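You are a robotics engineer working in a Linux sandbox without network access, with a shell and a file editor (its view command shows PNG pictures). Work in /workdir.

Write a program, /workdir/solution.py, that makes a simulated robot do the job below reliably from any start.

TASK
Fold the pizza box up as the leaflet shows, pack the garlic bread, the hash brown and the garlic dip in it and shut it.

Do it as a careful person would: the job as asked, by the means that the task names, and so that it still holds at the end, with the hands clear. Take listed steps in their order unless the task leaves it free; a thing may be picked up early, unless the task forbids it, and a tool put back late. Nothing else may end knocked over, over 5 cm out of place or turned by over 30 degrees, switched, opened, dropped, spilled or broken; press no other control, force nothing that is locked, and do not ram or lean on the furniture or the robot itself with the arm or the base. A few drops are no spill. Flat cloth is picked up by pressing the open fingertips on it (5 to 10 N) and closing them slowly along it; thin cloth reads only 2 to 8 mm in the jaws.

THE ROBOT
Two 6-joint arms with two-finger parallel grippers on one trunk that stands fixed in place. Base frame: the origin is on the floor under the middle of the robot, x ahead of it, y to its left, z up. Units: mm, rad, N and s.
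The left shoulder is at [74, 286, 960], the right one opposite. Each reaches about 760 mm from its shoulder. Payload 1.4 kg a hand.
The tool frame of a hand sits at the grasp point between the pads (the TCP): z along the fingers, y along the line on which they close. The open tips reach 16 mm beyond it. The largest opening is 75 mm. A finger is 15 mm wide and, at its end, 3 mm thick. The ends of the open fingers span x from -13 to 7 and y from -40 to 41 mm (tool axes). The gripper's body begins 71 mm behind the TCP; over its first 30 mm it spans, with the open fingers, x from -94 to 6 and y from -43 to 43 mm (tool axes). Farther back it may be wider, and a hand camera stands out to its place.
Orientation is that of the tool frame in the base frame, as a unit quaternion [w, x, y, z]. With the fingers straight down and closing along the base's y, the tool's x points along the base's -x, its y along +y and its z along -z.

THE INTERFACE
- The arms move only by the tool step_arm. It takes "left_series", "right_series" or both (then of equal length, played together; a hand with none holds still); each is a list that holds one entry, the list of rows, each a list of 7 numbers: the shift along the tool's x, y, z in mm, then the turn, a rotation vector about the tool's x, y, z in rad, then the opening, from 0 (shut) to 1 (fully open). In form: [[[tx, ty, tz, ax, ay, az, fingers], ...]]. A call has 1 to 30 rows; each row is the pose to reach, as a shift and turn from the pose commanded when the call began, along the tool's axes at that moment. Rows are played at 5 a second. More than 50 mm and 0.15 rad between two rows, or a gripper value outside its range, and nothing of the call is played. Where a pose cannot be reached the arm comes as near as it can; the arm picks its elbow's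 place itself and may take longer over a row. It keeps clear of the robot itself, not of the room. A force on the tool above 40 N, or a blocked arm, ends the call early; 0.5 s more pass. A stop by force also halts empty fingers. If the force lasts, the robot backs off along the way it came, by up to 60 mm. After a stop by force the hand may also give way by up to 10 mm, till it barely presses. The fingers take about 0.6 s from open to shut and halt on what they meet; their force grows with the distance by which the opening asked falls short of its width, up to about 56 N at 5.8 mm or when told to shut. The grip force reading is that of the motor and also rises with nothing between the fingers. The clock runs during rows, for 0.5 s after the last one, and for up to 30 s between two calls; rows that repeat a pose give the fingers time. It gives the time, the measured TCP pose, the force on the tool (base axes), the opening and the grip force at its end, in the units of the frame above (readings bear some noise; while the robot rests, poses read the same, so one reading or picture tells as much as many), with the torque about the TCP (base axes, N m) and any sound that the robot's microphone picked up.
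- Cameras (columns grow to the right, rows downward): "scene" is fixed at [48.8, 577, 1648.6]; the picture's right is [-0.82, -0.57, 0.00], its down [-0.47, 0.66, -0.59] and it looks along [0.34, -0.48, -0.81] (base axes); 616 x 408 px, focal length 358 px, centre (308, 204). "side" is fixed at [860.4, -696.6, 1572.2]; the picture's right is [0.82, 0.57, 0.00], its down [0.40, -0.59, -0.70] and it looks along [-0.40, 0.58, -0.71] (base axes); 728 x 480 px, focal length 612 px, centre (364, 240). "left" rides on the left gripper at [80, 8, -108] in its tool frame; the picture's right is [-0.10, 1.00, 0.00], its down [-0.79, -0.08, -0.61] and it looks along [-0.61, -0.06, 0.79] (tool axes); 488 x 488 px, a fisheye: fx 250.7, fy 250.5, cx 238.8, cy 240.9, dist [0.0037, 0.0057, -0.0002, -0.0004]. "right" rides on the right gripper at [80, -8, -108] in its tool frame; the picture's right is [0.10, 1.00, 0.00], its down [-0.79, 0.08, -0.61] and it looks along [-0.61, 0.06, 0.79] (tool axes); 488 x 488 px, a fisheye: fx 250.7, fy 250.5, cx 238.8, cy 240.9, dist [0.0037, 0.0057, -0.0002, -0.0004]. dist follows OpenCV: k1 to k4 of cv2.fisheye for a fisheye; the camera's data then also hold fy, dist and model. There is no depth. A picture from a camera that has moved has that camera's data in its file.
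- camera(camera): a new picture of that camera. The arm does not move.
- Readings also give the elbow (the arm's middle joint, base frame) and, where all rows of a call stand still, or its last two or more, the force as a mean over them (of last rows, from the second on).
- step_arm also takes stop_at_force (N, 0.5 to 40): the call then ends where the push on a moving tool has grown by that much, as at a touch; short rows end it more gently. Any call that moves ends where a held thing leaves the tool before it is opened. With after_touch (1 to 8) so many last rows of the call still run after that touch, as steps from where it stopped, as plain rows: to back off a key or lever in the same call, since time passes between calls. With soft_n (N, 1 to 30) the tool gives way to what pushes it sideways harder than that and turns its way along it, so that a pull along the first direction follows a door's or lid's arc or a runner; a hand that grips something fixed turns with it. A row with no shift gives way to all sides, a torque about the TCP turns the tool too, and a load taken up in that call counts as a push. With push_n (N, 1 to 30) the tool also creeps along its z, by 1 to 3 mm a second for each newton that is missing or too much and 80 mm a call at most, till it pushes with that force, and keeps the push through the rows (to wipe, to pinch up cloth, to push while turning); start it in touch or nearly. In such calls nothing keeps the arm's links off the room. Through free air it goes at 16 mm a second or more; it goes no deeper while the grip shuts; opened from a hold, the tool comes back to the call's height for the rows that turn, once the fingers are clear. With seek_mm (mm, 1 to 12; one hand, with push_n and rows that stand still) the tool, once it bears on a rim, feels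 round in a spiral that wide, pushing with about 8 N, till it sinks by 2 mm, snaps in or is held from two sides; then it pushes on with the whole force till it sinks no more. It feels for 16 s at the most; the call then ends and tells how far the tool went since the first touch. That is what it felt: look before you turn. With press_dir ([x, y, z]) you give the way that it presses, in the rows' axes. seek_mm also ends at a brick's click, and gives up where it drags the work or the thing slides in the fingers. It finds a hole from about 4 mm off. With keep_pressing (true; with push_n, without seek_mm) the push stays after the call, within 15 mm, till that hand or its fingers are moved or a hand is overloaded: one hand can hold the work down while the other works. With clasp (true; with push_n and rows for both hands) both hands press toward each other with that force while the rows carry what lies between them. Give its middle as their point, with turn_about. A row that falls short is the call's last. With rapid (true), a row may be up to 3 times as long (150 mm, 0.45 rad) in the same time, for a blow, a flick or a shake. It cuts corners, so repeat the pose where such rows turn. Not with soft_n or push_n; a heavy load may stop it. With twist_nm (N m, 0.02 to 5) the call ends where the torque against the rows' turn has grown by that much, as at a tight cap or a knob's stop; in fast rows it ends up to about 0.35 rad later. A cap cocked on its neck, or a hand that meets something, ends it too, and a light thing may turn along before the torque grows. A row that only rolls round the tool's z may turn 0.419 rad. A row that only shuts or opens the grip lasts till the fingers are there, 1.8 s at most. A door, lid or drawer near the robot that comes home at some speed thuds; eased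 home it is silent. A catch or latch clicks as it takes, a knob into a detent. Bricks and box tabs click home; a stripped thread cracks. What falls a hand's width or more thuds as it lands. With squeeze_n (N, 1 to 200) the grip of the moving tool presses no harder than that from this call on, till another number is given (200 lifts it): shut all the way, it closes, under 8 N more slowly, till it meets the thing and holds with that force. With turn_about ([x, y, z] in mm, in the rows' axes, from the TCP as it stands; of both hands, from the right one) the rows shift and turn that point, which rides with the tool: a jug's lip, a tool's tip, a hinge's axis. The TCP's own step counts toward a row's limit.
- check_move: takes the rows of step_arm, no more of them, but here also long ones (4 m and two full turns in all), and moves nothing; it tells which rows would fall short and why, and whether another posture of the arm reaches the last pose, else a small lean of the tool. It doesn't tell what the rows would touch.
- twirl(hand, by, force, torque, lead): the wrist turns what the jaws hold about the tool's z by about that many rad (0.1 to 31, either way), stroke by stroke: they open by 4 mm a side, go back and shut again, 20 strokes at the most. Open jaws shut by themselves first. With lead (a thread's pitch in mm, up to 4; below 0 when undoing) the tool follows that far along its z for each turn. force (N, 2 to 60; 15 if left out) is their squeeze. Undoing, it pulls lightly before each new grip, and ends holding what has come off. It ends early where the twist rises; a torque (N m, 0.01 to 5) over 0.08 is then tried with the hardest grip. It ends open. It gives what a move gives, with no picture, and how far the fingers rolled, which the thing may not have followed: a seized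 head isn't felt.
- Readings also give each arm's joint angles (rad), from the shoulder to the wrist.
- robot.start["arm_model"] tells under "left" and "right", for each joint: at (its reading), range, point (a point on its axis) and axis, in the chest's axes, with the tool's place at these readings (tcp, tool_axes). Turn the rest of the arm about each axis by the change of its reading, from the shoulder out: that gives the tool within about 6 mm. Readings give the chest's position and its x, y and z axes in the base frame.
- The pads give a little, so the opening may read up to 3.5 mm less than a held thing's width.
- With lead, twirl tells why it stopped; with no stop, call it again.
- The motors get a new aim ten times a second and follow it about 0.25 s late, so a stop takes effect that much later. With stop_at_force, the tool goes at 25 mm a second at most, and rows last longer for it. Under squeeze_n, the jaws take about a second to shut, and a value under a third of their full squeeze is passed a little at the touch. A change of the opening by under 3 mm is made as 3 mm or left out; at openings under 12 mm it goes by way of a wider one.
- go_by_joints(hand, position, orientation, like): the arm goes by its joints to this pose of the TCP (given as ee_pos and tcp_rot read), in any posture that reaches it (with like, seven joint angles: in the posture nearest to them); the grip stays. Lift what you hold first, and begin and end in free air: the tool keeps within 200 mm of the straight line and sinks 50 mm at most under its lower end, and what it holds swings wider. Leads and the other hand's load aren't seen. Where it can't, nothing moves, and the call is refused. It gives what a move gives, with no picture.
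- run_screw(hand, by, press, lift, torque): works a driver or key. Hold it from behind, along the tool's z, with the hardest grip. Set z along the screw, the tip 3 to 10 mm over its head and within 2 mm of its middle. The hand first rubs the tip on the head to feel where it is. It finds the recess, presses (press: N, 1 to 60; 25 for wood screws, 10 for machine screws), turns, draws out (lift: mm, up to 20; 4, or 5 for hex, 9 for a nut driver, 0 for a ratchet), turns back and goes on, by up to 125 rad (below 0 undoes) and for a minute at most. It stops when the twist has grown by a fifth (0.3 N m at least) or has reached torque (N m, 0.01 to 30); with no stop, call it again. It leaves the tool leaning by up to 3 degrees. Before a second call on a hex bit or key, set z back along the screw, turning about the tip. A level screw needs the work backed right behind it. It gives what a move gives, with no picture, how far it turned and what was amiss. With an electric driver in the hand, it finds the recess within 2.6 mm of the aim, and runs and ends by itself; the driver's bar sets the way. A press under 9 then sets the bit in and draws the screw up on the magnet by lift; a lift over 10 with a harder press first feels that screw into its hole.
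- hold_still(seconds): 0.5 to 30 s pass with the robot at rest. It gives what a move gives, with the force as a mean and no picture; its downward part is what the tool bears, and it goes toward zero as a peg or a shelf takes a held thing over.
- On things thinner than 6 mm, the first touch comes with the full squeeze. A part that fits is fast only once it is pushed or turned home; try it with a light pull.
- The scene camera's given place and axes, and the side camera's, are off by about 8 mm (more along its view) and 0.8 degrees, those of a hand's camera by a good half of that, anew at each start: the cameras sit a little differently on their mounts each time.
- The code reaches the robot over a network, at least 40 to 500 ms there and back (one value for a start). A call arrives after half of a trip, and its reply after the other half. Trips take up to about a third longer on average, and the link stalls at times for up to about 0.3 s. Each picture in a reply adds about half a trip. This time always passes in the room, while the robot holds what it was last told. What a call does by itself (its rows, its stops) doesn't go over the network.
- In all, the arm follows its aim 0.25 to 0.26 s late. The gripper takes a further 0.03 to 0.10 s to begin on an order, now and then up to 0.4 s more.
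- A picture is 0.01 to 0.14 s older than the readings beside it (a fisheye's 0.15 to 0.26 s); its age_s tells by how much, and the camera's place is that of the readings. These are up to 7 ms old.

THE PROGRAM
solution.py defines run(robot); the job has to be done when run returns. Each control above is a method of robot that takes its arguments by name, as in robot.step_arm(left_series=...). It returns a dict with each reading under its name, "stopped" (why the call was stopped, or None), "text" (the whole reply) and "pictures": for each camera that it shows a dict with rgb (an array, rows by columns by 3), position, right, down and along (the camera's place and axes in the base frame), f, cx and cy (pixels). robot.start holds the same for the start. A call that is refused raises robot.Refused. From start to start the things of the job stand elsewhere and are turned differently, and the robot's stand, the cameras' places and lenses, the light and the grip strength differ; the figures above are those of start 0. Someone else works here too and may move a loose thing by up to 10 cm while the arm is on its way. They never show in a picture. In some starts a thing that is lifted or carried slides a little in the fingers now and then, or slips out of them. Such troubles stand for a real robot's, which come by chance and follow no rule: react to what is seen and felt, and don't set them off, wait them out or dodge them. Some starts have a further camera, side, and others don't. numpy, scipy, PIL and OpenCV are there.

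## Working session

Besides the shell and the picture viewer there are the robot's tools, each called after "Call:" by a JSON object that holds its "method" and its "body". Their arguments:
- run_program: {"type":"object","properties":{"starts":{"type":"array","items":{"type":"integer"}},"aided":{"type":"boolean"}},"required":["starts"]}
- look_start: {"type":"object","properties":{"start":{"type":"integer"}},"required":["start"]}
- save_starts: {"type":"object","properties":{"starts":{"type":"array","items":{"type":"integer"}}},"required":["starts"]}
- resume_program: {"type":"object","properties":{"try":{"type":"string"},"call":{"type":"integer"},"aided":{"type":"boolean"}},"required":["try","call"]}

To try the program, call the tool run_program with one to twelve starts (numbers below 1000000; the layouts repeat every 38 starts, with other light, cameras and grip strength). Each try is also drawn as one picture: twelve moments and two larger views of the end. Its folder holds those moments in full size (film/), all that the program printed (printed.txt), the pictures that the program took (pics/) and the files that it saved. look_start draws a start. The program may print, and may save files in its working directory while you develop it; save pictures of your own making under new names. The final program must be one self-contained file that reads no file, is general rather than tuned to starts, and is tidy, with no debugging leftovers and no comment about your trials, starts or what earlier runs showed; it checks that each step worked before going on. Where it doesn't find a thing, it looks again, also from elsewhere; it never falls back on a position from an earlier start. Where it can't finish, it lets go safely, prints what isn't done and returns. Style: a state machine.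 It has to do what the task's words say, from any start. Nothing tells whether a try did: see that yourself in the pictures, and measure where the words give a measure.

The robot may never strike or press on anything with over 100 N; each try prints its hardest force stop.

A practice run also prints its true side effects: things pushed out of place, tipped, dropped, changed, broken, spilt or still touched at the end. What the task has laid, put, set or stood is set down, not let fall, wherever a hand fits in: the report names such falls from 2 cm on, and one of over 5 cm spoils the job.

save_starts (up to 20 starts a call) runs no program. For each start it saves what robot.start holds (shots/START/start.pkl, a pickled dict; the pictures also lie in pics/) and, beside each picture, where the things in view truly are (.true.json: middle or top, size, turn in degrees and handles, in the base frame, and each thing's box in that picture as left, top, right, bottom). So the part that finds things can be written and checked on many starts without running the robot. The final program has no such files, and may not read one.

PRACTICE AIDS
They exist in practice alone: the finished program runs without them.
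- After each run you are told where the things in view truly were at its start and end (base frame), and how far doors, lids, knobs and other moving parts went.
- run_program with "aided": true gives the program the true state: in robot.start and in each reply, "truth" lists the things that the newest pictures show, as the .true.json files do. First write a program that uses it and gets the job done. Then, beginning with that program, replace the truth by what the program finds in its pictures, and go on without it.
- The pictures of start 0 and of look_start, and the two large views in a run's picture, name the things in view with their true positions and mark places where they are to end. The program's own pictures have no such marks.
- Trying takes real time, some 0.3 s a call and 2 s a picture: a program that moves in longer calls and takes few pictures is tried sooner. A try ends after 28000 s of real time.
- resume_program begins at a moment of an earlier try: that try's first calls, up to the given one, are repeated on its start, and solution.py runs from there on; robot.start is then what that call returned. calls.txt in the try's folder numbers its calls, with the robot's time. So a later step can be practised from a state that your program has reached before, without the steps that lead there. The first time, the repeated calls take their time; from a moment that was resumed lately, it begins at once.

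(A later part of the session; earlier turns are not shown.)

```bash
cd /workdir && cat src/d_*.py src/e_*.py src/f_*.py
```

```text
# --------------------------------------------------------------------------
# The arms
# --------------------------------------------------------------------------

JOINTS = [0, 1, 3, 4, 5, 6]
OPEN = 75.0
TIP = np.array([2.0, 0, 16.0])
JAW = 0.97                                                        # the opening read, for each mm between the pads
WIDEST = OPEN / JAW
MOTOR_STIFFNESS = np.array([230, 330, 450, 12, 12, 11.0])        # N m a rad, seen in the readings
GEAR_GIVE = np.radians([0.04, 0.04, 0.02, 0.53, 0.7, 0.5])        # rad a N m, not seen in them


class Chain:
    """An arm's six joints: a swivel, three pitch joints, and two that cross in the wrist."""

    def __init__(self, model, chest):
        self.home = np.array(model['at'])[JOINTS]
        self.limits = np.array(model['range'])[JOINTS]
        self.points = np.array(model['point'])[JOINTS] + chest
        self.axes = unit(np.array(model['axis'])[JOINTS])
        self.tool = pose(np.array(model['tcp']) + chest,
                         Rotation.from_matrix(np.array(model['tool_axes']).T).as_matrix())
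        wrist = self.points[5] + self.axes[5] * (self.axes[5] @ (self.points[4] - self.points[5]))
        self.wrist = apply(inverse(self.tool), wrist)
        self.shoulder = np.linalg.norm((self.points[1] - self.points[0])[:2]), self.points[1, 2]
        self.links = np.linalg.norm(np.diff([*self.points[1:4], wrist], axis=0), axis=1)
        angles = self.shape(self.tool[None])[0][0]
        self.signs = np.sign([self.shape(self.forward(self.home + 0.05 * e)[None])[0][0][k] - angles[k]
                              for k, e in enumerate(np.eye(6))])
        self.zero = self.home - self.signs * angles

    def unfold(self, angles):
        """The tool's pose, and each joint's point and axis."""
        link, points, axes = np.eye(4), [], []
        for point, axis, change in zip(self.points, self.axes, angles - self.home):
            points.append(apply(link, point))
            axes.append(link[:3, :3] @ axis)
            link = link @ about(point, rotation(axis * change))
        return link @ self.tool, np.array(points), np.array(axes)

    def forward(self, angles):
        return self.unfold(angles)[0]

    def shape(self, tools):
        """For many tool poses: the joints' plain angles, and shoulder, elbow, neck and wrist."""
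        wrist = tools[:, :3, :3] @ self.wrist + tools[:, :3, 3]
        foot = self.points[0] * [1, 1, 0]
        out = unit((wrist - foot) * [1, 1, 0])
        side = np.cross(Z, out)
        along, camera = tools[:, :3, 2], tools[:, :3, 0]
        pitch = np.arctan2((along * out).sum(1), -along[:, 2])
        yaw = np.arcsin((along * side).sum(1).clip(-1, 1))
        ahead = np.cos(pitch)[:, None] * out + np.sin(pitch)[:, None] * Z
        roll = np.arctan2((np.cross(ahead, along) * camera).sum(1), -(ahead * camera).sum(1))
        neck = wrist + self.links[2] * np.cross(ahead, side)
        shoulder = foot + self.shoulder[0] * out + self.shoulder[1] * Z
        reach, rise = ((neck - shoulder) * out).sum(1), neck[:, 2] - shoulder[:, 2]
        upper, fore = self.links[:2]
        bend = np.arccos(((reach ** 2 + rise ** 2 - upper ** 2 - fore ** 2) / (2 * upper * fore)).clip(-1, 1))
        lift = np.arctan2(rise, reach) + np.arctan2(fore * np.sin(bend), upper + fore * np.cos(bend))
        elbow = shoulder + upper * (np.cos(lift)[:, None] * out + np.sin(lift)[:, None] * Z)
        angles = np.column_stack([np.arctan2(out[:, 1], out[:, 0]), lift, bend, pitch - lift + bend, yaw, roll])
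        return angles, np.stack([shoulder, elbow, neck, wrist], 1)

    def solve(self, tools):
        """The joint angles for many tool poses."""
        return self.zero + self.signs * self.shape(np.asarray(tools))[0]

    def sweep(self, start, goal):
        """The tool's pose at each share of a way on which all joints turn evenly."""
        a, b = self.solve([start, goal])
        return lambda share: self.forward(a + share * (b - a))

    def slack(self, angles):
        """How far (rad) the joints stay from their limits and the elbow from being straight."""
        return np.minimum(angles - self.limits[:, 0] - [0, 0, 0.3, 0, 0.3, 0],
                          self.limits[:, 1] - angles - [0, 0, 0.22, 0, 0.3, 0]).min()

    def torques(self, angles, load):
        """On each joint (N m): from the arm's weight, and from a load (force, moment round the TCP)."""
        tool, points, axes = self.unfold(angles)
        middles = [(points[1] + points[2]) / 2, (points[2] + points[3]) / 2, (points[3] + points[4]) / 2,
                   points[5], apply(tool, [-42, 0, -95])]
        weights = np.triu(np.ones((6, 5)), -1) * [12.8, 9.8, 4.4, 3.9, 6.9]
        levers = (weights[..., None] * (np.array(middles)[None] - points[:, None])).sum(1)
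        return ((np.cross(levers, -Z) * axes).sum(1) / 1000,
                ((np.cross(tool[:3, 3] - points, load[:3]) / 1000 + load[3:]) * axes).sum(1))


FINGER_PROFILE = [(16, -8, 2.0), (0, -23, 4.6), (-11, -30, 6.5), (-30, -46, 14.5), (-50, -80, 23), (-66, -92, 25)]


def finger_offset(width):
    return width / JAW / 2


def hand_hulls(width):
    """Convex pieces of a hand in its tool frame: two fingers, the rail, the motor, the camera's rod."""
    hulls = []
    for sign in (-1, 1):
        finger = np.array([(x, sign * (finger_offset(width) + y), z) for z, back, thick in FINGER_PROFILE
                           for x in (6.0, back) for y in (0, thick)])
        hulls += [finger[:12], finger[8:]]
    for xs, ys, zs in (((-94, 8), (-46, 46), (-92, -62)), ((-76, -12), (-32, 32), (-165, -92)),
                       ((-12, 98), (-18, 18), (-124, -92))):
        hulls.append(np.array([(x, y, z) for x in xs for y in ys for z in zs], float))
    return hulls


def finger_outline():
    """Points on the open fingers' outline as their camera sees it: place, direction, outside, weight."""
    marks = []
    edges = [((6, 1.76, 16), (6, 6.5, -11), Y, 8, 1), ((6, 6.5, -11), (6, 22.6, -50), Y, 10, 1),
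             ((6, 0, 16), (6, 1.76, 16), Z, 1, 4),
             ((-10.1, 0, 16), (-23.2, 0, 0), -Y, 6, 1), ((-23.2, 0, 0), (-42.2, 0, -30), -Y, 8, 1)]
    for flip in ([1, -1, 1], [1, 1, 1]):
        for a, b, outside, count, weight in edges:
            a, b = (np.array([a, b]) + finger_offset(OPEN) * Y) * flip
            marks += [(a + (b - a) * (k + 1) / (count + 1), unit(b - a), outside * flip, weight)
                      for k in range(count)]
    return [np.array(column) for column in zip(*marks)]


def remounted(mount, change):
    return mount @ pose(change[:3], rotation(np.radians(change[3:])))


def fit_mount(picture, mount):
    """How a hand's camera sits off its given place, from the open fingers: change, covariance, or None."""
    places, along, outside, weights = finger_outline()
    spread = np.array([5, 5, 5, 0.3, 0.3, 0.3])

    def pixels(change, points=places):
        return picture.project(apply(inverse(remounted(mount, change)), points))

    change = np.zeros(6)
    normals = unit(pixels(change, places + along) - pixels(change))[:, ::-1] * [1, -1]
    normals *= np.sign((normals * (pixels(change, places + outside) - pixels(change))).sum(1))[:, None]
    rise = np.dstack(np.gradient(gaussian_filter(picture.light, 1.0))[::-1])
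    tries = np.mgrid[-15:16, -15:16, -18:19:3].reshape(3, -1).T
    spots = np.rint(picture.project(apply(inverse(mount), places) - tries[:, None])).astype(int)
    change[:3] = tries[((rise[spots[..., 1], spots[..., 0]] * normals).sum(2).clip(0, 0.15) @ weights).argmax()]
    grey = gaussian_filter(picture.rgb.mean(2), 0.6)
    for reach in (3, 2, 1.5):
        shifts = np.arange(-reach - 1, reach + 1.01, 0.25)
        values = picture.read(grey, pixels(change)[:, None] + shifts[:, None] * normals[:, None])
        steps = values[:, 8:] - values[:, :-8]
        peaks = np.maximum(steps - 0.6 * steps.max(1, keepdims=True), 0) + 1e-9
        found = pixels(change) + (peaks @ shifts[4:-4] / peaks.sum(1))[:, None] * normals
        trust = np.sqrt(weights) * (steps.max(1) > 8) / 0.4
        fit = least_squares(lambda x: np.r_[((pixels(x) - found) * normals).sum(1) * trust, x / spread],
                            change, loss='soft_l1')
        change = fit.x
    if np.mean((np.abs(fit.fun[:-6]) < 2) & (trust > 0)) < 0.75:
        return None
    return change, np.linalg.inv(fit.jac.T @ fit.jac) + np.diag([0.4, 0.1, 1.0, 0, 0, 0])


# --------------------------------------------------------------------------
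# What is known: the box's place and folds, and the errors of arms and cameras
# --------------------------------------------------------------------------

TABLE = 740.0
NO_LOAD = np.zeros(6)


def at(x=0.0, y=0.0, yaw=0.0, tilt=0.0, roll=0.0, rise=0.0):
    """A place of the box, in mm and degrees.  With a tilt, it stands on its front edge."""
    return np.array([x, y, yaw, tilt, roll, rise], float)


def placed(place):
    x, y, yaw, tilt, roll, rise = place
    return pose([x, y, TABLE + rise + (CARD / 2 - FRONT_V) * sind(tilt)], turn(Z, yaw) @ turn(X, tilt) @ turn(Y, roll))


def place_of(box):
    """The inverse of `placed`, with the yaw between -270 and 90."""
    yaw, tilt, roll = Rotation.from_matrix(box[:3, :3]).as_euler('ZXY', degrees=True)
    place = at(*box[:2, 3], (yaw + 270) % 360 - 270, tilt, roll)
    return place + at(rise=box[2, 3] - placed(place)[2, 3])


class Belief:
    """A Kalman filter.  The table's top is the reference; all else is measured against the box on it."""

    ARM = [8, 8, 8, 1, 1, 1.5, 1, 1, 2.5, 2.5, 2.5]        # the foot's shift and tilt, the joints' offsets
    MOUNT = [5, 5, 5, 0.3, 0.3, 0.3]
    FIXED = [10, 10, 14, 0.8, 0.8, 0.8]
    SPREADS = {'box': [0] * 6, 'left arm': ARM, 'right arm': ARM, 'left': MOUNT, 'right': MOUNT,
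               'scene': FIXED, 'side': FIXED}
    NOISE = np.diag(np.square([0.6, 0.6, 0.6, 0.12, 0.12, 0.12]))

    def __init__(self, chains):
        self.chains = chains
        ends = np.cumsum([len(spread) for spread in self.SPREADS.values()])
        self.parts = {name: slice(end - len(spread), end) for (name, spread), end in zip(self.SPREADS.items(), ends)}
        self.state = np.zeros(ends[-1])
        self.covariance = np.diag(np.concatenate(list(self.SPREADS.values())) ** 2)
        self.folds = dict.fromkeys(list(PANELS)[1:], 0.0)
        self.doubts = dict.fromkeys(self.folds, 0.2)

    def part(self, name, state=None):
        return (self.state if state is None else state)[self.parts[name]]

    def reset(self, name, values, covariance):
        part = self.parts[name]
        self.state[part] = values
        self.covariance[part, :] = self.covariance[:, part] = 0
        self.covariance[part, part] = covariance

    def loosen(self, name, spread):
        part = self.parts[name]
        self.covariance[part, part] += np.diag(np.square(spread, dtype=float))

    def expect_box(self, place, spread=8.0):
        lifted = np.any(place[3:])
        self.reset('box', place, np.diag(np.square([spread, spread, spread / 4, *[2.0 * lifted] * 3])))

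    def expect_folds(self, folds, doubt=5.0):
        self.folds = {**self.folds, **folds}
        self.doubts.update(dict.fromkeys(folds, doubt))

    def place(self):
        return self.part('box').copy()

    def box(self, state=None):
        return placed(self.part('box', state))

    def foot(self, hand, state=None):
        errors = self.part(hand + ' arm', state)
        return shifted(np.eye(4), np.r_[errors[:5], 0], self.chains[hand].points[0])

    def joint_errors(self, hand, angles, load, state=None):
        sag = GEAR_GIVE * sum(self.chains[hand].torques(angles, load))
        return np.radians(self.part(hand + ' arm', state)[5:]) + sag

    def truly(self, hand, angles, load=NO_LOAD, state=None):
        """The pose that takes what is read at these joint angles to where it truly is."""
        chain = self.chains[hand]
        bent = chain.forward(angles + self.joint_errors(hand, angles, load, state))
        return self.foot(hand, state) @ bent @ inverse(chain.forward(angles))

    def order(self, hand, tool, push=NO_LOAD):
        """The pose to command, so that the tool is truly at `tool` while it exerts the load `push`."""
        chain = self.chains[hand]
        angles = chain.solve([inverse(self.foot(hand)) @ tool])[0]
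        give = chain.torques(angles, push)[1] / MOTOR_STIFFNESS
        return chain.forward(angles - self.joint_errors(hand, angles, -push) + give)

    def slack(self, hand, tool):
        chain = self.chains[hand]
        return chain.slack(chain.solve([inverse(self.foot(hand)) @ tool])[0] - np.radians(self.part(hand + ' arm')[5:]))

    def camera(self, picture, state=None):
        """Where the camera truly was."""
        eye = remounted(picture.eye, self.part(picture.camera, state))
        if picture.camera in HANDS:
            eye = self.truly(picture.camera, picture.angles, state=state) @ eye
        return eye

    def slopes(self, measure, names):
        now = measure(self.state)
        slopes = np.zeros((len(now), len(self.state)))
        for name in names:
            for k in range(self.parts[name].start, self.parts[name].stop):
                slopes[:, k] = (measure(self.state + 0.01 * np.eye(len(self.state))[k]) - now) / 0.01
        return slopes

    def fit(self, picture, folds):
        """Fits the box to a picture, beginning at these folds; `accept` then takes the result over."""
        def eye(state=None):
            return inverse(self.box(state)) @ self.camera(picture, state)

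        guess = eye()
        slopes = self.slopes(lambda state: shift_between(guess, eye(state), guess[:3, 3]),
                             ['box', picture.camera] + [picture.camera + ' arm'] * (picture.camera in HANDS))
        spread = slopes @ self.covariance @ slopes.T + self.NOISE
        picture.card_warmth = card_warmth(picture, guess, folds)
        fit = Fit(picture, guess, spread, folds, self.doubts)
        gain = self.covariance @ slopes.T @ np.linalg.inv(spread)
        fit.outcome = (self.state + gain @ fit.change[:6],
                       self.covariance - gain @ (spread - fit.covariance[:6, :6]) @ gain.T)
        return fit

    def accept(self, fit):
        self.state, covariance = fit.outcome
        self.covariance = (covariance + covariance.T) / 2
        self.folds = fit.folds
        self.doubts = {name: max(doubt, np.clip(abs(self.folds[name]) / 4, 0.2, 2.0))
                       for name, doubt in fit.doubts.items()}

    def supposing(self, place):
        """A copy that takes the box to be elsewhere."""
        other = copy.deepcopy(self)
        other.expect_box(place)
        return other


# --------------------------------------------------------------------------
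# Moving the arms
# --------------------------------------------------------------------------

class Failed(Exception):
    """A step did not work."""


def at_tip(point, axes, tip=TIP):
    """The tool pose with these axes whose fingertip is at the point."""
    return pose(np.asarray(point, float) - axes @ tip, axes)


class Stop:
    """A true tool pose on a hand's way.

    The joints are soft, so the command leads by as much as makes the point `tip` exert the force `push`.
    The way there takes `rows` rows or more, of `pace` mm at most; it is straight, or a `swing` of the joints.
    """

    def __init__(self, tool, opening=None, push=(0, 0, 0), tip=TIP, rows=1, pace=46, swing=False):
        self.tool, self.opening, self.push, self.tip = tool, opening, np.asarray(push, float), tip
        self.rows, self.pace, self.swing = rows, pace, swing


def read_pose(reply, hand):
    w, x, y, z = reply[hand + '_tcp_rot']
    return pose(reply[hand + '_ee_pos'], Rotation.from_quat([x, y, z, w]).as_matrix())


class Body:
    """The robot, moved in true places by way of the belief."""

    def __init__(self, robot):
        self.robot, self.reply = robot, robot.start
        start = robot.start
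        self.chains = {hand: Chain(start['arm_model'][hand], np.array(start['chest position'])) for hand in HANDS}
        self.belief = Belief(self.chains)
        self.commands = {hand: read_pose(start, hand) for hand in HANDS}
        self.openings = {hand: start[hand + '_gripper_width'] for hand in HANDS}
        self.barred = {hand: [] for hand in HANDS}        # poses that an arm has refused to reach
        self.clicks = 0

    def angles(self, hand):
        return np.array(self.reply[hand + '_joint angles'])[JOINTS]

    def width(self, hand):
        return self.reply[hand + '_gripper_width']

    def load(self, hand):
        return np.r_[self.reply[hand + '_force'], self.reply[hand + '_moment']]

    def tool(self, hand):
        return self.belief.truly(hand, self.angles(hand), self.load(hand)) @ read_pose(self.reply, hand)

    def note(self, reply):
        self.reply = reply
        self.clicks += reply['text'].count('click')

    def wait(self, seconds):
        self.note(self.robot.hold_still(seconds=seconds))

    def play(self, hand, commands, openings, gripping=True, **options):
        """Sends commanded poses, one a row.  Unless `gripping`, it is no fault if the jaws lose touch."""
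        while commands:
            steps = [inverse(self.commands[hand]) @ command for command in commands[:30]]
            rows = [[*step[:3, 3].tolist(), *rotation_vector(step[:3, :3]).tolist(), float(np.clip(width / OPEN, 0, 1))]
                    for step, width in zip(steps, openings)]
            self.note(self.robot.step_arm(**{hand + '_series': [rows]}, **options))
            short = [line for line in self.reply['text'].split('\n') if 'out of reach' in line]
            trouble = self.reply['stopped'] or ''.join(short)
            row = re.search(r'row (\d+)', trouble)
            done = int(row.group(1)) if row else len(rows)
            reached, self.openings[hand] = commands[done - 1], openings[done - 1]
            self.commands[hand] = read_pose(self.reply, hand) if trouble else reached
            commands, openings = commands[done:], openings[done:]
            if short:
                self.barred[hand].append(reached)
            if trouble and (gripping or 'held thing left' not in trouble):
                raise Failed(f'the {hand} arm stopped: {trouble}')
            if trouble:
                commands = [blend(self.commands[hand], reached, share) for share in shares(3)] + commands
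                openings = [self.openings[hand]] * 3 + openings

    def trace(self, hand, stops, **options):
        """Goes from one Stop to the next."""
        chain, commands, openings = self.chains[hand], [self.commands[hand]], [self.openings[hand]]
        for stop in stops:
            load = np.r_[stop.push, np.cross(stop.tool[:3, :3] @ stop.tip, stop.push) / 1000]
            start, goal = commands[-1], self.belief.order(hand, stop.tool, load)
            way = chain.sweep(start, goal) if stop.swing else lambda share: blend(start, goal, share)
            fine = [way(share) for share in np.linspace(0, 1, 7)]
            longest = (np.array([gap(a, b) for a, b in zip(fine, fine[1:])]) / [stop.pace, 0.135]).max()
            count = max(stop.rows, math.ceil(6 * longest))
            commands += [way(share) for share in shares(count)]
            openings += [openings[-1] if stop.opening is None else stop.opening] * count
        self.play(hand, commands[1:], openings[1:], **options)

    def expect_width(self, hand, low, high, what):
        if not low < self.width(hand) < high:
            raise Failed(f'the {hand} hand does not hold the {what} (opening {self.width(hand):.0f} mm)')
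```

```bash
cd /workdir && cat src/g_*.py src/h_*.py src/i_*.py
```

```text
# --------------------------------------------------------------------------
# Room for the hands and the box.  Whatever stands above the table is a cloud of points.
# --------------------------------------------------------------------------

def post(x, y, radius, low, high):
    return np.array([(x + radius * cosd(a), y + radius * sind(a), z)
                     for a in range(0, 360, 30) for z in np.arange(low, high + 1, 20)])


SHELF_FRONT, SHELF_END, SHELF_LOW, SHELF_HIGH = 174, 425, 790, 862        # the beam that carries the arms
SHELF_LENGTH = np.linspace(-SHELF_END, SHELF_END, 71)
TRUNK = np.vstack([lattice([SHELF_FRONT], SHELF_LENGTH, np.linspace(SHELF_LOW, SHELF_HIGH, 3)),
                   lattice(np.arange(60, SHELF_FRONT, 20), SHELF_LENGTH[::2], [SHELF_HIGH]),
                   post(60, 300, 74, 860, 1000), post(60, -300, 74, 860, 1000), post(-40, 0, 45, 860, 1400)])

LEAFLET_FACE = turn(Y, 30)
LEAFLET = lattice([0], np.linspace(-225, 225, 24), np.linspace(0, 310, 17)) @ LEAFLET_FACE.T - 12 * X
BOARD_TOP = TABLE + 10
BOARD = lattice(np.linspace(-150, 150, 16), np.linspace(-112, 112, 12), [BOARD_TOP - TABLE + 3])

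Food = namedtuple('Food', 'length width height squareness hues saturation slot')
FOODS = {'garlic bread': Food(104, 49, 21, 2.6, (70, 92), 0.36, (42, 5)),
         'hash brown': Food(76, 48, 18, 4.5, (48, 71), 0.56, (-42, 47)),
         'garlic dip': Food(53, 53, 28, 2.0, (115, 175), 0.07, (-42, -40))}


def food_outline(food, grown=0.0):
    round_ = np.array([(cosd(a), sind(a)) for a in range(0, 360, 12)])
    half = np.array([food.length, food.width]) / 2 + grown
    return np.c_[half * round_ / np.linalg.norm(round_, food.squareness, axis=1, keepdims=True), np.zeros(len(round_))]


def food_cloud(food, where):
    rings = ((0, food.height / 3), (0, food.height), (-12, food.height))
    return apply(where, np.vstack([food_outline(food, grown) + height * Z for grown, height in rings]))


def panel_points(panel, spacing):
    ring = np.vstack([np.linspace(a, b, 1 + math.ceil(np.linalg.norm(b - a) / 6))[:-1]
                      for a, b in zip(panel.hull, np.roll(panel.hull, -1, 0))])
    low, high = panel.hull.min(0), panel.hull.max(0)
    inner = lattice(np.arange(low[0], high[0], spacing), np.arange(low[1], high[1], spacing), [0])[:, :2]
    inner = inner[(inner @ panel.normals.T < panel.offsets - 2).all(1)]
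    return np.c_[np.vstack([ring, inner]), np.full(len(ring) + len(inner), CARD / 2)]


PANEL_POINTS = {name: panel_points(panel, 16) for name, panel in PANELS.items()}


def box_cloud(box, folds, without=()):
    return np.vstack([box[:3, 3]] + [apply(box @ panel_pose(name, folds), points)
                                     for name, points in PANEL_POINTS.items() if name not in without])


class Room:
    """What stands round the box: the table's edge, the leaflet, the board, and the food on it."""

    def __init__(self):
        self.edge, self.leaflet, self.board, self.foods = SHELF_FRONT, None, None, {}
        self.packed = {}        # the food in the box, with its pose in the box's frame
        self.update()

    def note_food(self, name, where=None, box=None):
        """Notes where a food is, or forgets it."""
        self.foods.pop(name, None)
        self.packed.pop(name, None)
        if where is not None and (np.abs((inverse(box) @ where)[:2, 3]) < 85).all():
            self.packed[name] = inverse(box) @ where
        elif where is not None:
            self.foods[name] = where
        self.update()

    def update(self):
        things = (self.leaflet, LEAFLET), (self.board, BOARD)
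        self.fixed = np.vstack([TRUNK] + [apply(where, cloud) for where, cloud in things if where is not None])
        self.cloud = self.without(None)
        self.tree = cKDTree(self.cloud)

    def without(self, food):
        return np.vstack([self.fixed] + [food_cloud(FOODS[name], where)
                                         for name, where in self.foods.items() if name != food])

    def box_margin(self, box, folds, held):
        """How far the box stays from all else and, unless it is held, from toppling off the table."""
        cloud = box_cloud(box, folds)
        distance = self.tree.query(cloud[::2], distance_upper_bound=40)[0].min()
        free = max(distance - 14, 0.3 * distance)
        return free if held else min(free, cloud[:, 0].mean() - self.edge - 40)


FINGER_PLANES = [ConvexHull(hull).equations for hull in hand_hulls(0)[2:4]]
BODY_PLANES = [ConvexHull(hull).equations for hull in hand_hulls(0)[4:]]
BODY_CORNERS = np.vstack(hand_hulls(0)[4:])
WRIST_BLOCKS = np.array([[(-34, -34, -32), (96, 34, 52)], [(-42, -44, 30), (42, 44, 112)]], float)


def wrist_pose(chain, tool):
    _, _, neck, wrist = chain.shape(tool[None])[1][0]
    side, up = unit(np.cross(Z, wrist - chain.points[0])), unit(neck - wrist)
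    return pose(wrist, np.column_stack([np.cross(side, up), side, up]))


def arm_hulls(chain, tool, width):
    """Convex pieces of a whole arm, in the base frame."""
    _, elbow, neck, _ = chain.shape(tool[None])[1][0]
    ball = 38 * np.vstack([np.eye(3), -np.eye(3)])
    return ([apply(tool, hull) for hull in hand_hulls(width)]
            + [apply(wrist_pose(chain, tool), lattice(*block.T)) for block in WRIST_BLOCKS]
            + [np.vstack([elbow + ball, neck + ball])])


def filled(hulls):
    """Points all through convex pieces."""
    return np.vstack([mix(a, b, share) for hull in hulls for a, b in itertools.combinations(hull, 2)
                      for share in (0, 0.33, 0.67, 1)])


def clearance(chain, tool, width, cloud):
    """How far (mm, up to 40) a hand and its wrist stay from the cloud, and all but the fingers from the table."""
    wrist = wrist_pose(chain, tool)
    cloud = cloud[cloud[:, 2] > TABLE + CARD]
    points = apply(inverse(wrist), cloud)
    room = min(40.0, apply(tool, BODY_CORNERS)[:, 2].min() - TABLE - CARD, wrist[2, 3] - TABLE - 45,
               *(np.maximum(low - points, points - high).max(1).min() for low, high in WRIST_BLOCKS))
    points = apply(inverse(tool), cloud)
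    points = points[(np.abs(points - [0, 0, -75]) < [140, 105, 132]).all(1)]
    if len(points):
        folded = np.c_[points[:, 0], np.abs(points[:, 1]) - finger_offset(width), points[:, 2]]
        for planes, spots in [(p, folded) for p in FINGER_PLANES] + [(p, points) for p in BODY_PLANES]:
            room = min(room, (spots @ planes[:, :3].T + planes[:, 3]).max(1).min())
    return room


# --------------------------------------------------------------------------
# Finding things.  A view is a picture with its camera's pose in the base frame.
# --------------------------------------------------------------------------

def seen(view, layer, points):
    """A layer's values at points of the room, and whether the picture shows them."""
    picture, eye = view
    points = apply(inverse(eye), points)
    pixels = picture.project(points)
    return picture.read(layer, pixels), picture.sees(pixels) & (points[..., 2] > 0)


def coloured(picture, hues, least, most=np.inf):
    """1 where a picture has a hue (degrees) and a saturation within these bounds, -1 where it has not."""
    tint = -np.diff(np.log(gaussian_filter(picture.rgb, (0.6, 0.6, 0)) + 12), axis=2)
    greys = tint[(picture.grey > 60) & (np.linalg.norm(tint, axis=2) < 0.2)]
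    tint -= np.median(greys, 0) if len(greys) else 0
    hue, saturation = np.degrees(np.arctan2(tint[..., 1], tint[..., 0])) % 360, np.linalg.norm(tint, axis=2)
    within = (hues[0] < hue) & (hue < hues[1]) & (least < saturation) & (saturation < most)
    return gaussian_filter(np.where(within, 1.0, -1.0), 0.7)


def brownness(picture):
    return coloured(picture, (35, 85), 0.14, 0.62)


def find_pattern(views, layers, inside, outside, middle, reach, step=(18, 18, 6)):
    """The (x, y, yaw) within `reach` of `middle` that lays the points `inside` on the layers, and not those `outside`.

    Also gives how well they agree, from -1 to 1, in the view that shows them best.
    """
    points, step = np.vstack([inside, outside]), np.array(step, float)
    weights = np.r_[np.full(len(inside), 0.5 / len(inside)), np.full(len(outside), -0.5 / len(outside))]
    for _ in range(3):
        xs, ys, yaws = (m + s * np.arange(-(r // s), r // s + 1) for m, r, s in zip(middle, reach, step))
        shifts = lattice(xs, ys, [TABLE])
        scores = np.array([[np.prod(seen(view, layer, shifts[:, None] + points @ turn(Z, yaw).T), 0) @ weights
                            for view, layer in zip(views, layers)] for yaw in yaws])
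        turned, moved = np.unravel_index(scores.sum(1).argmax(), (len(yaws), len(shifts)))
        middle, reach, step = [*shifts[moved, :2], yaws[turned]], np.minimum(1.4 * step, reach), step / 3
    return np.array(middle), scores[turned, :, moved].max()


def find_box(view, folds, middle, reach):
    """Looks for the box's silhouette."""
    eye = apply(inverse(placed(middle)), view[1][:3, 3])
    chosen = np.flatnonzero(MARK_FACE <= 0)[::3]
    rim, axes = mark_places(folds, chosen, 0 * chosen)
    aside = unit(np.cross(np.einsum('nij,nj->ni', axes, MARK_ALONG[chosen]), rim - eye))
    points = np.vstack([rim + k * aside for k in (-14, 14)])
    on_card = np.isfinite(first_hits(panel_poses(folds), eye, points).min(0))
    place, score = find_pattern([view], [brownness(view[0])], points[on_card][::2], points[~on_card], middle, reach)
    return at(*place), score


def find_food(view, food, foot, middle, reach):
    """Looks for the outline of a food that stands at the height `foot`; gives its pose and the agreement."""
    layer = coloured(view[0], food.hues, food.saturation)
    level = (foot - TABLE + food.height * (0.6 if food.squareness > 4 else 1)) * Z
    inside, outside = (np.vstack([food_outline(food, grown)[k % 2::2] for k, grown in enumerate(rings)]) + level
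                       for rings in ((-14, -7, -3), (2, 6, 12)))
    place, score = find_pattern([view], [layer], inside, outside, [*middle, 0],
                                (reach, reach, 90 * (food.length > food.width)), (12, 12, 18))
    return pose([*place[:2], foot], turn(Z, place[2])), score


DRAWINGS = [(a, h) for a in (-152, -54, 49, 153) for h in (134, 221)] + [(-100, 45), (102, 45)]


def find_leaflet(views):
    """Looks for the leaflet's drawings and the paper between them; gives the middle of its foot."""
    brown = [(0, a + da, h + dh) for a, h in DRAWINGS for da, dh in ((-17, 0), (17, 0), (0, 7), (0, -9))]
    plain = ([(0, a, h) for a in (-200, -102, 0, 102, 200) for h in (100, 165, 180, 255)]
             + [(0, a, h) for a in (-180, -30, 0, 25, 185) for h in (15, 45, 75)]
             + [(0, a, h) for a in (-152, -52, 52, 152) for h in (93, 183, 270)])
    return find_pattern(views, [brownness(picture) for picture, _ in views],
                        brown @ LEAFLET_FACE.T, plain @ LEAFLET_FACE.T, (700, 150, 0), (220, 330, 36))


def find_table_edge(views, limit):
    """The x of the table's front edge: the farthest long line short of `limit` in the table's plane."""
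    xs, ys = np.arange(130, 400, 2.0), np.arange(-280, 600, 8.0)
    points = lattice(xs, ys, [TABLE]).reshape(len(ys), len(xs), 3)
    strength = np.zeros(len(xs))
    for view in views:
        light, shown = seen(view, view[0].light, points)
        shown &= seen(view, brownness(view[0]), points)[0] < 0
        eye = view[1][:3, 3]
        for height in (SHELF_LOW, SHELF_HIGH):
            spots = points + (eye - points) * (height - TABLE) / (eye[2] - TABLE)
            shown &= (spots[..., 0] > SHELF_FRONT + 8) | (np.abs(spots[..., 1]) > SHELF_END + 15)
        clear = maximum_filter1d(~shown, 11, 1, mode='constant', cval=1) == 0
        steps = (np.roll(light, -3, 1) - np.roll(light, 3, 1)) * clear * (xs < limit)
        strength += np.abs(np.median(steps.reshape(-1, 10, len(xs)), 1)).clip(0, 0.2).mean(0) / len(views)
    return xs[strength >= 0.7 * strength.max()].max() - 3 if strength.max() > 0.025 else SHELF_FRONT, strength.max()


# --------------------------------------------------------------------------
# Looking at the box, and finding ways for the hands
# --------------------------------------------------------------------------

AMPLE, LEAST = 10.0, 2.0        # margins: mm of room, or hundredths of a rad from a joint's limit
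PARKED = {'left': pose([250, 480, 1000], tool_axes(-Z, -X)), 'right': pose([250, -400, 1000], tool_axes(-Z, -X))}
OTHER = {'left': 'right', 'right': 'left'}
VIEWS = (140, 0, 15, 0), (120, 65, 15, 15), (120, -65, 15, -15), (100, 0, 40, 0)        # height, roll, tilt, lean

# A moment of a planned move.  The hand may be at the panels `touching`, and it presses the point `bears` on the table.
Moment = namedtuple('Moment', 'hand tool width box folds touching bears held')


class Hands(Body):
    """The robot with its eyes open."""

    def __init__(self, robot):
        super().__init__(robot)
        self.room = Room()
        self.grip = None        # the left tool in the box's frame, while it holds the box up
        self.mounts = {hand: inverse(read_pose(robot.start, hand)) @ Picture(robot.start['pictures'][hand]).eye
                       for hand in HANDS}
        self.mounted = set()        # the hands whose camera has been measured against the fingers
        self.fixed = [camera for camera in ('scene', 'side') if camera in robot.start['pictures']]

    def fit_mount(self, picture):
        result = fit_mount(picture, self.mounts[picture.camera])
        if result is not None and picture.camera not in self.mounted:
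            self.belief.reset(picture.camera, *result)
            self.mounted.add(picture.camera)

    def arm(self, hand):
        return arm_hulls(self.chains[hand], self.tool(hand), self.width(hand))

    def picture(self, camera):
        """A new picture, with the robot's own parts masked."""
        data = self.robot.camera(camera=camera)['pictures'][camera]
        picture = Picture(data, camera, self.angles(camera) if camera in HANDS else None)
        into = inverse(self.belief.camera(picture))
        hulls = [apply(into, hull) for hand in HANDS if hand != camera for hull in self.arm(hand)]
        picture.hide([hull for hull in hulls if (hull[:, 2] > 0).all()])
        if camera in HANDS:
            into = inverse(remounted(self.mounts[camera], self.belief.part(camera)))
            picture.hide([apply(into, hull) for hull in hand_hulls(self.width(camera))[:6]])
        return picture

    def view(self, picture):
        return picture, self.belief.camera(picture)

    def recognise(self, picture, guesses=()):
        """Fits the box to a picture, from the believed folds and from each guess.  Tells whether it was seen."""
        belief = self.belief
        belief.loosen('box', at(3, 3, 1))
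        starts = [{**belief.folds, **guess} for guess in ({}, *guesses)]
        fit = max((belief.fit(picture, folds) for folds in starts), key=lambda fit: fit.score)
        if fit.share < 0.55 and self.grip is None:
            place = find_box(self.view(picture), belief.folds, belief.place(), (130, 130, 36))[0]
            fits = [belief.supposing(place).fit(picture, folds) for folds in starts]
            fit = max(fit, *fits, key=lambda fit: fit.score)
        if fit.share < 0.42 or fit.count < 35:
            return False
        belief.accept(fit)
        return True

    def look(self, camera, guesses=()):
        return self.recognise(self.picture(camera), guesses)

    def viewpoint(self, hand, point, height, roll, tilt, lean):
        """A pose above the point or, if the arm has no room there, nearer to it; or None."""
        out = unit((point - self.chains[hand].points[0]) * [1, 1, 0])
        axes = tool_axes(turn(np.cross(out, Z), tilt) @ turn(out, lean) @ -Z, turn(Z, roll) @ -out)
        for back, up in itertools.product((0, -50, 50, 100, 150, 200), (0, 60)):
            tool = at_tip(point + (height + up) * Z - back * out, axes)
            moment = Moment(hand, tool, OPEN, self.belief.box(), self.belief.folds, (), None, True)
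            if self.margin([moment], AMPLE - 1) >= AMPLE:
                return tool
        return None

    def tour(self, hand, point, views=VIEWS):
        """Takes the hand from viewpoint to viewpoint, and gives a picture from each."""
        for view in views:
            tool = self.viewpoint(hand, point, *view)
            if tool is not None:
                self.travel(hand, tool)
                yield self.picture(hand)

    def inspect(self, hand, spot=(0, 0, 0), guesses=()):
        """Looks for the box from above this spot of it until it is seen, and then from afar."""
        for _ in range(2):
            point = apply(self.belief.box(), spot)
            if any(self.recognise(picture, guesses) for picture in self.tour(hand, point)):
                return
            if self.grip is not None:
                break
            self.park(*HANDS)
            view = self.view(self.picture('scene'))
            self.belief.expect_box(find_box(view, self.belief.folds, self.belief.place(), (200, 250, 60))[0], 15)
        raise Failed('the box is not to be seen')

    def margins(self, moments, cloud):
        for moment in moments:
            yield 100 * self.belief.slack(moment.hand, moment.tool)
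            if moment.bears is not None:
                yield moment.bears[0] - self.room.edge - 6
            for barred in self.barred[moment.hand]:
                yield AMPLE * (max(np.array(gap(moment.tool, barred)) / [45, 0.35]) - 0.8)
        for hand, tool, width, box, folds, touching, _, held in moments:
            yield clearance(self.chains[hand], tool, width, np.vstack([cloud, box_cloud(box, folds, touching)]))
            if gap(box, self.belief.box())[0] > 15:
                yield self.room.box_margin(box, folds, held)

    def margin(self, moments, floor, cloud=None):
        """The least margin that hands, joints and box have at these moments; below `floor`, only roughly."""
        least = AMPLE
        for value in self.margins(moments, self.room.cloud if cloud is None else cloud):
            least = min(least, value)
            if least <= floor:
                break
        return least

    def travel(self, hand, goal, opening=OPEN):
        """Swings the empty hand to a pose, over or round whatever is in the way."""
        chain, start, width = self.chains[hand], self.tool(hand), self.width(hand)
        cloud = np.vstack([self.room.cloud, box_cloud(self.belief.box(), self.belief.folds),
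                           filled(self.arm(OTHER[hand]))])
        at_ends = min(clearance(chain, start, width, cloud), clearance(chain, goal, opening, cloud))

        def free(a, b, wide, needed):
            leg = chain.sweep(a, b)
            return all(clearance(chain, leg(share), wide, cloud) > needed for share in shares(12)[::-1])

        def exits(tool, top, wide, needed):
            outward = unit((tool[:3, 3] - chain.points[0]) * [1, 1, 0])
            vias = [pose(out * outward + max(0, top - tool[2, 3]) * Z) @ backed(tool, back)
                    for out, back in ((0, 0), (0, 50), (50, 0), (-50, 0), (100, 0), (-50, 50), (-100, 0))]
            return [via for via in vias if self.belief.slack(hand, via) > 0.05 and free(tool, via, wide, needed)]

        def ways():
            for needed in (min(at_ends - 2, 14), min(at_ends - 2, 5)):
                if free(start, goal, max(width, opening), needed):
                    yield []
                for top in np.arange(min(start[2, 3], goal[2, 3]) + 30, 1160, 35):
                    for out, into in itertools.product(exits(start, top, width, needed), exits(goal, top, opening, needed)):
                        if free(out, into, max(width, opening), needed):
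                            yield [Stop(out, swing=True), Stop(into, opening, swing=True)]

        way = next(ways(), None)
        if way is None:
            raise Failed(f'the {hand} hand has no free way')
        self.trace(hand, way + [Stop(goal, opening, swing=True), Stop(goal)], gripping=False, squeeze_n=200)

    def park(self, *hands):
        for hand in hands:
            if gap(self.tool(hand), PARKED[hand])[0] > 40 and not (hand == 'left' and self.grip is not None):
                self.travel(hand, PARKED[hand])

    def let_go(self, hand):
        """Opens a hand that is down at the work, and draws it back along its fingers."""
        tool = self.tool(hand)
        if gap(tool, PARKED[hand])[0] < 40:
            return
        ways = [raised(backed(tool, back), up) for back, up in ((60, 0), (40, 30), (15, 50), (0, 0))]
        away = next((way for way in ways if self.belief.slack(hand, way) > 0.02), tool)
        self.trace(hand, [Stop(tool, min(OPEN, self.width(hand) + 30), rows=3), Stop(away, pace=25), Stop(away)],
                   gripping=False, squeeze_n=200)
```

```bash
cd /workdir && cat src/j_*.py
```

```text
# --------------------------------------------------------------------------
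# Steps in general, and moving the box
# --------------------------------------------------------------------------

class Moved(Failed):
    """A thing is no longer where the plan had it."""


SHIFTS = [(math.hypot(x / 30, y / 40, yaw / 9), at(x, y, yaw))
          for x in range(-80, 101, 20) for y in range(-90, 121, 30) for yaw in range(-24, 25, 8)]
FRONT_PARTS = ('front', 'top', 'inner', 'front ear-', 'front ear+')
ONE_CARD, ROLLED = (1.0, 5.0), (6.0, 12.0)        # what the jaws read on a wall, and on the finished front wall
RIM = np.array([0, -102.0, 52.0])        # the middle of the finished front wall's top


def choices(**ranges):
    """All combinations of the values, which are given as {value: cost}, each with its summed cost."""
    return [(sum(costs[value] for costs, value in zip(ranges.values(), values)), dict(zip(ranges, values)))
            for values in itertools.product(*ranges.values())]


EITHER_WAY = {1: 0, -1: 0}        # the side on which the hand has its camera


class Step:
    """A state of the job.

    It can be done in several ways, its `options`.  `moments` tells how one would go with the box at some
    place, so that a way with room is picked, if need be with the box near its `station`; `act` goes that way.
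    """

    hand, station, touching, attempts = 'left', None, (), 5
    options = choices()
    spot = (0, 0, 0)        # where on the box the step's work shows

    def __init__(self, hands):
        self.hands, self.belief, self.room = hands, hands.belief, hands.room
        self.before, self.after = {}, {}

    def angle(self, name):
        return self.belief.folds[name]

    def folds(self, changes):
        return {**self.belief.folds, **changes}

    def moment(self, tool, width, box, folds=None, bears=None, hand=None, touching=None):
        return Moment(hand or self.hand, tool, width, box, folds or self.belief.folds,
                      self.touching if touching is None else touching, bears, self.hands.grip is not None)

    def obstacles(self):
        return self.room.cloud

    def mover(self, place):
        if self.hands.grip is not None:
            return Carry(self.hands, place)
        return (Slide if self.angle('inner') > 75 and self.angle('front') > 82 else Drag)(self.hands, place)

    def choose(self, moving=None):
        """The best option for its cost, and the place that it needs the box at, if that is worth `moving` it."""
        here, cloud = self.belief.place(), self.obstacles()
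        places = [(0, None)] + [(moving + cost, self.station + shift) for cost, shift in (SHIFTS if moving else [])]
        pairs = [(far + cost, k, option) for k, (far, _) in enumerate(places) for cost, option in self.options]
        best, choice, reachable = -np.inf, None, {0: True}
        for cost, k, option in sorted(pairs, key=lambda pair: pair[0]):
            if AMPLE - cost <= best:
                break
            place, floor = places[k][1], max(LEAST if moving else 0, best + cost)
            if reachable.get(k, True):
                margin = self.hands.margin(self.moments(place if k else here, **option), floor, cloud)
                if margin > floor and k not in reachable:
                    reachable[k] = self.mover(place).choose() is not None
                if margin > floor and reachable[k]:
                    best, choice = margin - cost, (option, place)
        return choice

    def prepare(self):
        for moving in (4, 8, 16, None) if self.station is not None else (None,):
            choice = self.choose(moving)
            if choice is None:
                raise Failed('there is no room for the hands')
            option, place = choice
            if place is None:
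                return option
            self.mover(place).run()

    def run(self):
        self.before, self.after = {}, {}
        option = self.prepare()
        self.hands.park(OTHER[self.hand])
        self.act(**option)

    def approach(self, tool, opening, hand=None):
        """Brings a hand near, and from there takes a last look at the box."""
        hand, planned = hand or self.hand, self.belief.box()
        self.hands.travel(hand, tool, opening)
        if not (self.hands.look(hand) or self.hands.look('scene')):
            raise Failed('the box is not seen where it was')
        if (np.array(gap(planned, self.belief.box())) > [15, 0.09]).any():
            raise Moved('the box has moved')

    def begin(self, outcome):
        """From here on the folds may be anywhere between what they were and this outcome."""
        self.before, self.after = {name: self.angle(name) for name in outcome}, outcome

    def review(self, place, doubt=6.0, guesses=(), camera=None):
        """Looks how the step has left the box: at this place with the folds it aimed at, or as in the guesses."""
        self.belief.expect_box(place)
        self.belief.expect_folds(self.after, doubt)
        if not self.hands.look(camera or self.hand, guesses):
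            self.hands.inspect(self.hand, self.spot, guesses)

    def recover(self):
        """After a failure: frees the hands, and sees what has become of the box."""
        free = HANDS[::-1] if self.hands.grip is None else ['right']
        for hand in free:
            self.hands.let_go(hand)
        self.hands.park(OTHER[free[-1]])
        self.belief.expect_box(self.belief.place() * (1 if self.hands.grip is not None else at(1, 1, 1)))
        for name in self.after:
            a, b = self.before[name], self.after[name]
            self.belief.expect_folds({name: (a + b) / 2}, max(6.0, abs(a - b) / 6))
        self.hands.inspect(free[-1], self.spot, [self.before, self.after] if self.after else [])


class Drag(Step):
    """Slides the box over the table under the open fingertips, which press on its floor."""

    BULGES = {0: 0, -30: 1, -60: 2}
    options = choices(spot={(0, 0, CARD): 0, (-40, 20, CARD): 1, (-55, 55, CARD): 2},
                      spin={0: 0, -35: 1, 35: 1}, tilt={0: 0, 20: 2}, bulge=BULGES)

    def __init__(self, hands, goal):
        super().__init__(hands)
        self.goal = goal

    def way(self, place, bulge):
        """The box's poses on a way that bulges toward the robot."""
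        return [placed(mix(place, self.goal, k) + at(bulge * min(1, 5 * k, 4 - 4 * k))) for k in np.linspace(0, 1, 6)]

    def course(self, place, spot, spin, tilt, bulge):
        return at_tip(spot, turn(Z, spin) @ turn(Y, -tilt) @ tool_axes(-Z, -X)), self.way(place, bulge)

    def moments(self, place, **option):
        grip, boxes = self.course(place, **option)
        return ([self.moment(box @ grip, OPEN, box, bears=apply(box, option['spot'])) for box in boxes] +
                [self.moment(raised(box @ grip, 80), OPEN, box) for box in boxes[::5]])

    def act(self, **option):
        grip, boxes = self.course(self.belief.place(), **option)
        self.approach(raised(boxes[0] @ grip, 70), OPEN)
        grip, boxes = self.course(self.belief.place(), **option)
        start, end = boxes[0] @ grip, boxes[-1] @ grip
        ways = [(b @ grip - a @ grip)[:3, 3] for a, b in zip(boxes, boxes[1:])]
        slide = [Stop(box @ grip, push=-10 * Z + 3.5 * way / max(np.linalg.norm(way), 2), pace=20)
                 for box, way in zip(boxes[1:], ways)]
        self.hands.trace(self.hand, [Stop(raised(start, 8), pace=30), Stop(start, push=-10 * Z, rows=2), *slide,
                                     *slide[-1:] * 2, Stop(end, push=-8 * Z), Stop(raised(end, 80), rows=2),
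                                     Stop(raised(end, 80))])
        self.review(self.goal)


class Slide(Drag):
    """Slides the finished tray over the table by its front wall."""

    touching = FRONT_PARTS
    options = choices(u={0: 0, 50: 1, -50: 1}, flip=EITHER_WAY, lean={0: 0, 20: 1}, bulge=Drag.BULGES)

    def course(self, place, u, flip, lean, bulge):
        axes = tool_axes([flip * sind(lean), 0, -cosd(lean)], -flip * X)
        return at_tip([u, RIM[1] - 1, RIM[2] - 22], axes), self.way(place, bulge)

    def moments(self, place, **option):
        grip, boxes = self.course(place, **option)
        return ([self.moment(box @ grip, ROLLED[1], box) for box in boxes] +
                [self.moment(backed(box @ grip, back), 36, box) for box in boxes[::5] for back in (0, 66)])

    def act(self, **option):
        hands = self.hands
        self.approach(backed(self.belief.box() @ self.course(self.belief.place(), **option)[0], 60), 36)
        grip, boxes = self.course(self.belief.place(), **option)
        start, end = boxes[0] @ grip, boxes[-1] @ grip
        hands.trace(self.hand, [Stop(start, pace=25), Stop(start), Stop(start, 0)], squeeze_n=25)
        hands.expect_width(self.hand, *ROLLED, 'front wall')
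        hands.trace(self.hand, [Stop(raised(box @ grip, 3), pace=20) for box in boxes[1:]] + [Stop(end)] + leave(end, 36, 66))
        self.review(self.goal)


def pinch(spot, inward, flip):
    """The tool on a flat panel: a fingertip on each face at `spot`, pointing `inward`."""
    inward = unit([*inward, 0])
    return at_tip([*spot, CARD / 2], tool_axes(inward, flip * np.cross(Z, inward)))


def wall_grip(angle, v, depth, flip):
    """The tool, in the box's frame, pinching the near side wall `depth` mm from its crease."""
    return panel_pose('side-', {'side-': angle}) @ pinch((-SIDE_U - depth, v), (1, 0), flip)


def take_wall(step, v, depth, flip):
    """The left hand pinches the near side wall.  Gives its grip."""
    grip = wall_grip(np.clip(step.angle('side-'), 84, 90), v, depth, flip)
    step.approach(backed(step.belief.box() @ grip, 80 - depth), 36, 'left')
    tool = step.belief.box() @ grip
    step.hands.trace('left', [Stop(tool, pace=25), Stop(tool), Stop(tool, 0)], squeeze_n=200)
    step.hands.expect_width('left', *ONE_CARD, 'side wall')
    return grip


def leave(tool, opening=36, distance=60):
    return [Stop(tool), Stop(tool, opening), Stop(backed(tool, distance)), Stop(backed(tool, distance))]


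class TakeBox(Step):
    """The left hand takes the tray by its near side."""

    station, touching = at(380, 170, -15), ('side-',)
    GRIP = 20, 14, -1

    def done(self):
        return self.hands.grip is not None

    def moments(self, place):
        box = placed(place)
        tool = box @ wall_grip(90, *self.GRIP)
        return [self.moment(tool, 36, box), self.moment(backed(tool, 66), 36, box)]

    def act(self):
        self.hands.grip = take_wall(self, *self.GRIP)


class Carry(Step):
    """Swings the held box round on its front edge.  Half way, where the lid points away, it is `near` the robot."""

    touching = tuple(PANELS)
    options = choices(near={x: abs(x - 330) / 40 for x in range(290, 471, 20)}, aside={0: 0, 60: 2, 120: 4, -60: 3})

    def __init__(self, hands, goal):
        super().__init__(hands)
        self.goal = goal

    def course(self, start, near, aside):
        count = max(4, math.ceil(abs(self.goal[2] - start[2]) / 12))
        places = [mix(start, self.goal, share) for share in shares(count)]
        for k, place in enumerate(places[:-1]):
            away = max(0, -sind(place[2])) * min(1, (k + 1) / 3, (count - k - 1) / 3)
            place[:2] += away * np.array([near - place[0], aside])
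            place[3] = min(20, start[3] + 7 * (k + 1), self.goal[3] + 7 * (count - k - 1))
        return [placed(place) for place in places]

    def moments(self, place, **option):
        return [self.moment(box @ self.hands.grip, CARD, box, bears=apply(box, [0, FRONT_V, 0]))
                for box in self.course(place, **option)[::-1]]

    def act(self, **option):
        hands = self.hands
        stops = [Stop(box @ hands.grip) for box in self.course(self.belief.place(), **option)]
        try:
            hands.trace('left', stops + [Stop(stops[-1].tool, push=-Z, rows=3)])
        finally:
            self.belief.expect_box(place_of(hands.tool('left') @ inverse(hands.grip)))
            if not ONE_CARD[0] < hands.width('left') < ONE_CARD[1]:
                hands.grip = None
        if hands.grip is None:
            raise Failed('the box has slipped from the left hand')


class PutBox(Step):
    """Swings the box back, sets it down and lets go."""

    station, touching = at(365, 145, -15), ('side-',)

    def done(self):
        return self.hands.grip is None

    def moments(self, place):
        box = placed(place * at(1, 1, 1))
        moment = self.moment(backed(box @ self.hands.grip, 66), 36, box)._replace(held=False)
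        return [moment] if abs(place[3]) < 5 and place[2] > -60 else [moment._replace(bears=-X)]

    def act(self):
        place = self.belief.place() * at(1, 1, 1)
        self.hands.trace('left', leave(placed(place) @ self.hands.grip, distance=66))
        self.hands.grip = None
        self.review(place)


# --------------------------------------------------------------------------
# Bending creases
# --------------------------------------------------------------------------

KEEPS = 0.59        # the share of a bend that stays when it has been held for some seconds
Scene = namedtuple('Scene', 'place folds')


def scenes_through(keys, degrees):
    """Scenes after the first key and through the others, in which no fold changes by more than so many degrees."""
    for a, b in zip(keys, keys[1:]):
        for share in shares(max(abs(b.folds[name] - a.folds[name]) for name in a.folds) / degrees):
            yield Scene(mix(a.place, b.place, share), {name: mix(a.folds[name], b.folds[name], share) for name in a.folds})


class Bend(Step):
    """Pinches a panel, bends a crease well past its place, holds it till it has set, and eases it back.

    `course` gives the grip on the flat `panel`, and the scenes passed: the first, the farthest (last but one), the last.
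    """

    lying = 'floor'        # the panel that stays on the table
    opening, leaving, hover, squeeze, widths, setting = 40, 36, 60, 200, ONE_CARD, 5
    press, lift = 0, 0        # meanwhile the box is pressed on the table (N), or eased off it to slide (mm)

    def scene(self, place, changes):
        return Scene(place, self.folds(changes))

    def box(self, scene):
        return placed(scene.place) @ inverse(panel_pose(self.lying, scene.folds))

    def tool(self, scene, grip):
        return self.box(scene) @ panel_pose(self.panel, scene.folds) @ grip

    def bearing(self, box):
        return None

    def stop(self, scene, grip):
        tool, bears = self.tool(scene, grip), self.bearing(self.box(scene))
        return Stop(raised(tool, self.lift), push=-self.press * Z,
                    tip=TIP if bears is None else apply(inverse(tool), bears))

    def entry(self, place, grip, first):
        """The open hand round the panel as it stands, turned as in the first scene."""
        tip = apply(placed(place) @ panel_pose(self.panel, self.belief.folds) @ grip, TIP)
        return at_tip(tip, self.tool(first, grip)[:3, :3])

    def take(self, entry, first):
        self.hands.trace(self.hand, [Stop(entry, pace=25), Stop(entry), Stop(first, self.widths[1] + 15, rows=2),
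                                     Stop(first, 0, rows=2)], squeeze_n=self.squeeze)

    def leave(self, tool):
        return leave(tool, self.leaving, self.hover)

    def moments(self, place, **option):
        grip, keys = self.course(place, **option)
        entry, box, last = self.entry(place, grip, keys[0]), placed(place), keys[-1]
        moments = [self.moment(tool, self.opening, box) for tool in (entry, backed(entry, self.hover))]
        for scene in [keys[0], *scenes_through(keys, 25)][::-1]:
            box = self.box(scene)
            moments.append(self.moment(self.tool(scene, grip), self.widths[1], box, scene.folds, self.bearing(box)))
        return moments + [self.moment(self.leave(self.tool(last, grip))[-1].tool, self.leaving, self.box(last), last.folds)]

    def grasp(self, **option):
        for near in (False, True):
            grip, keys = self.course(self.belief.place(), **option)
            entry = self.entry(self.belief.place(), grip, keys[0])
            if not near:
                self.approach(backed(entry, self.hover), self.opening)
        self.take(entry, self.tool(keys[0], grip))
        return grip, keys

    def act(self, **option):
        hands, hand = self.hands, self.hand
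        grip, keys = self.grasp(**option)
        hands.expect_width(hand, *self.widths, self.panel)
        self.begin(self.outcome(keys))
        up = [self.stop(scene, grip) for scene in scenes_through(keys[:-1], 7)]
        hands.trace(hand, up + up[-1:] * 2)
        hands.wait(self.setting)
        self.belief.expect_box(keys[-2].place)
        hands.expect_width(hand, *self.widths, self.panel)
        down = [self.stop(scene, grip) for scene in scenes_through(keys[-2:], 7)]
        hands.trace(hand, down + self.leave(self.tool(keys[-1], grip)))
        self.review(keys[-1].place)
```

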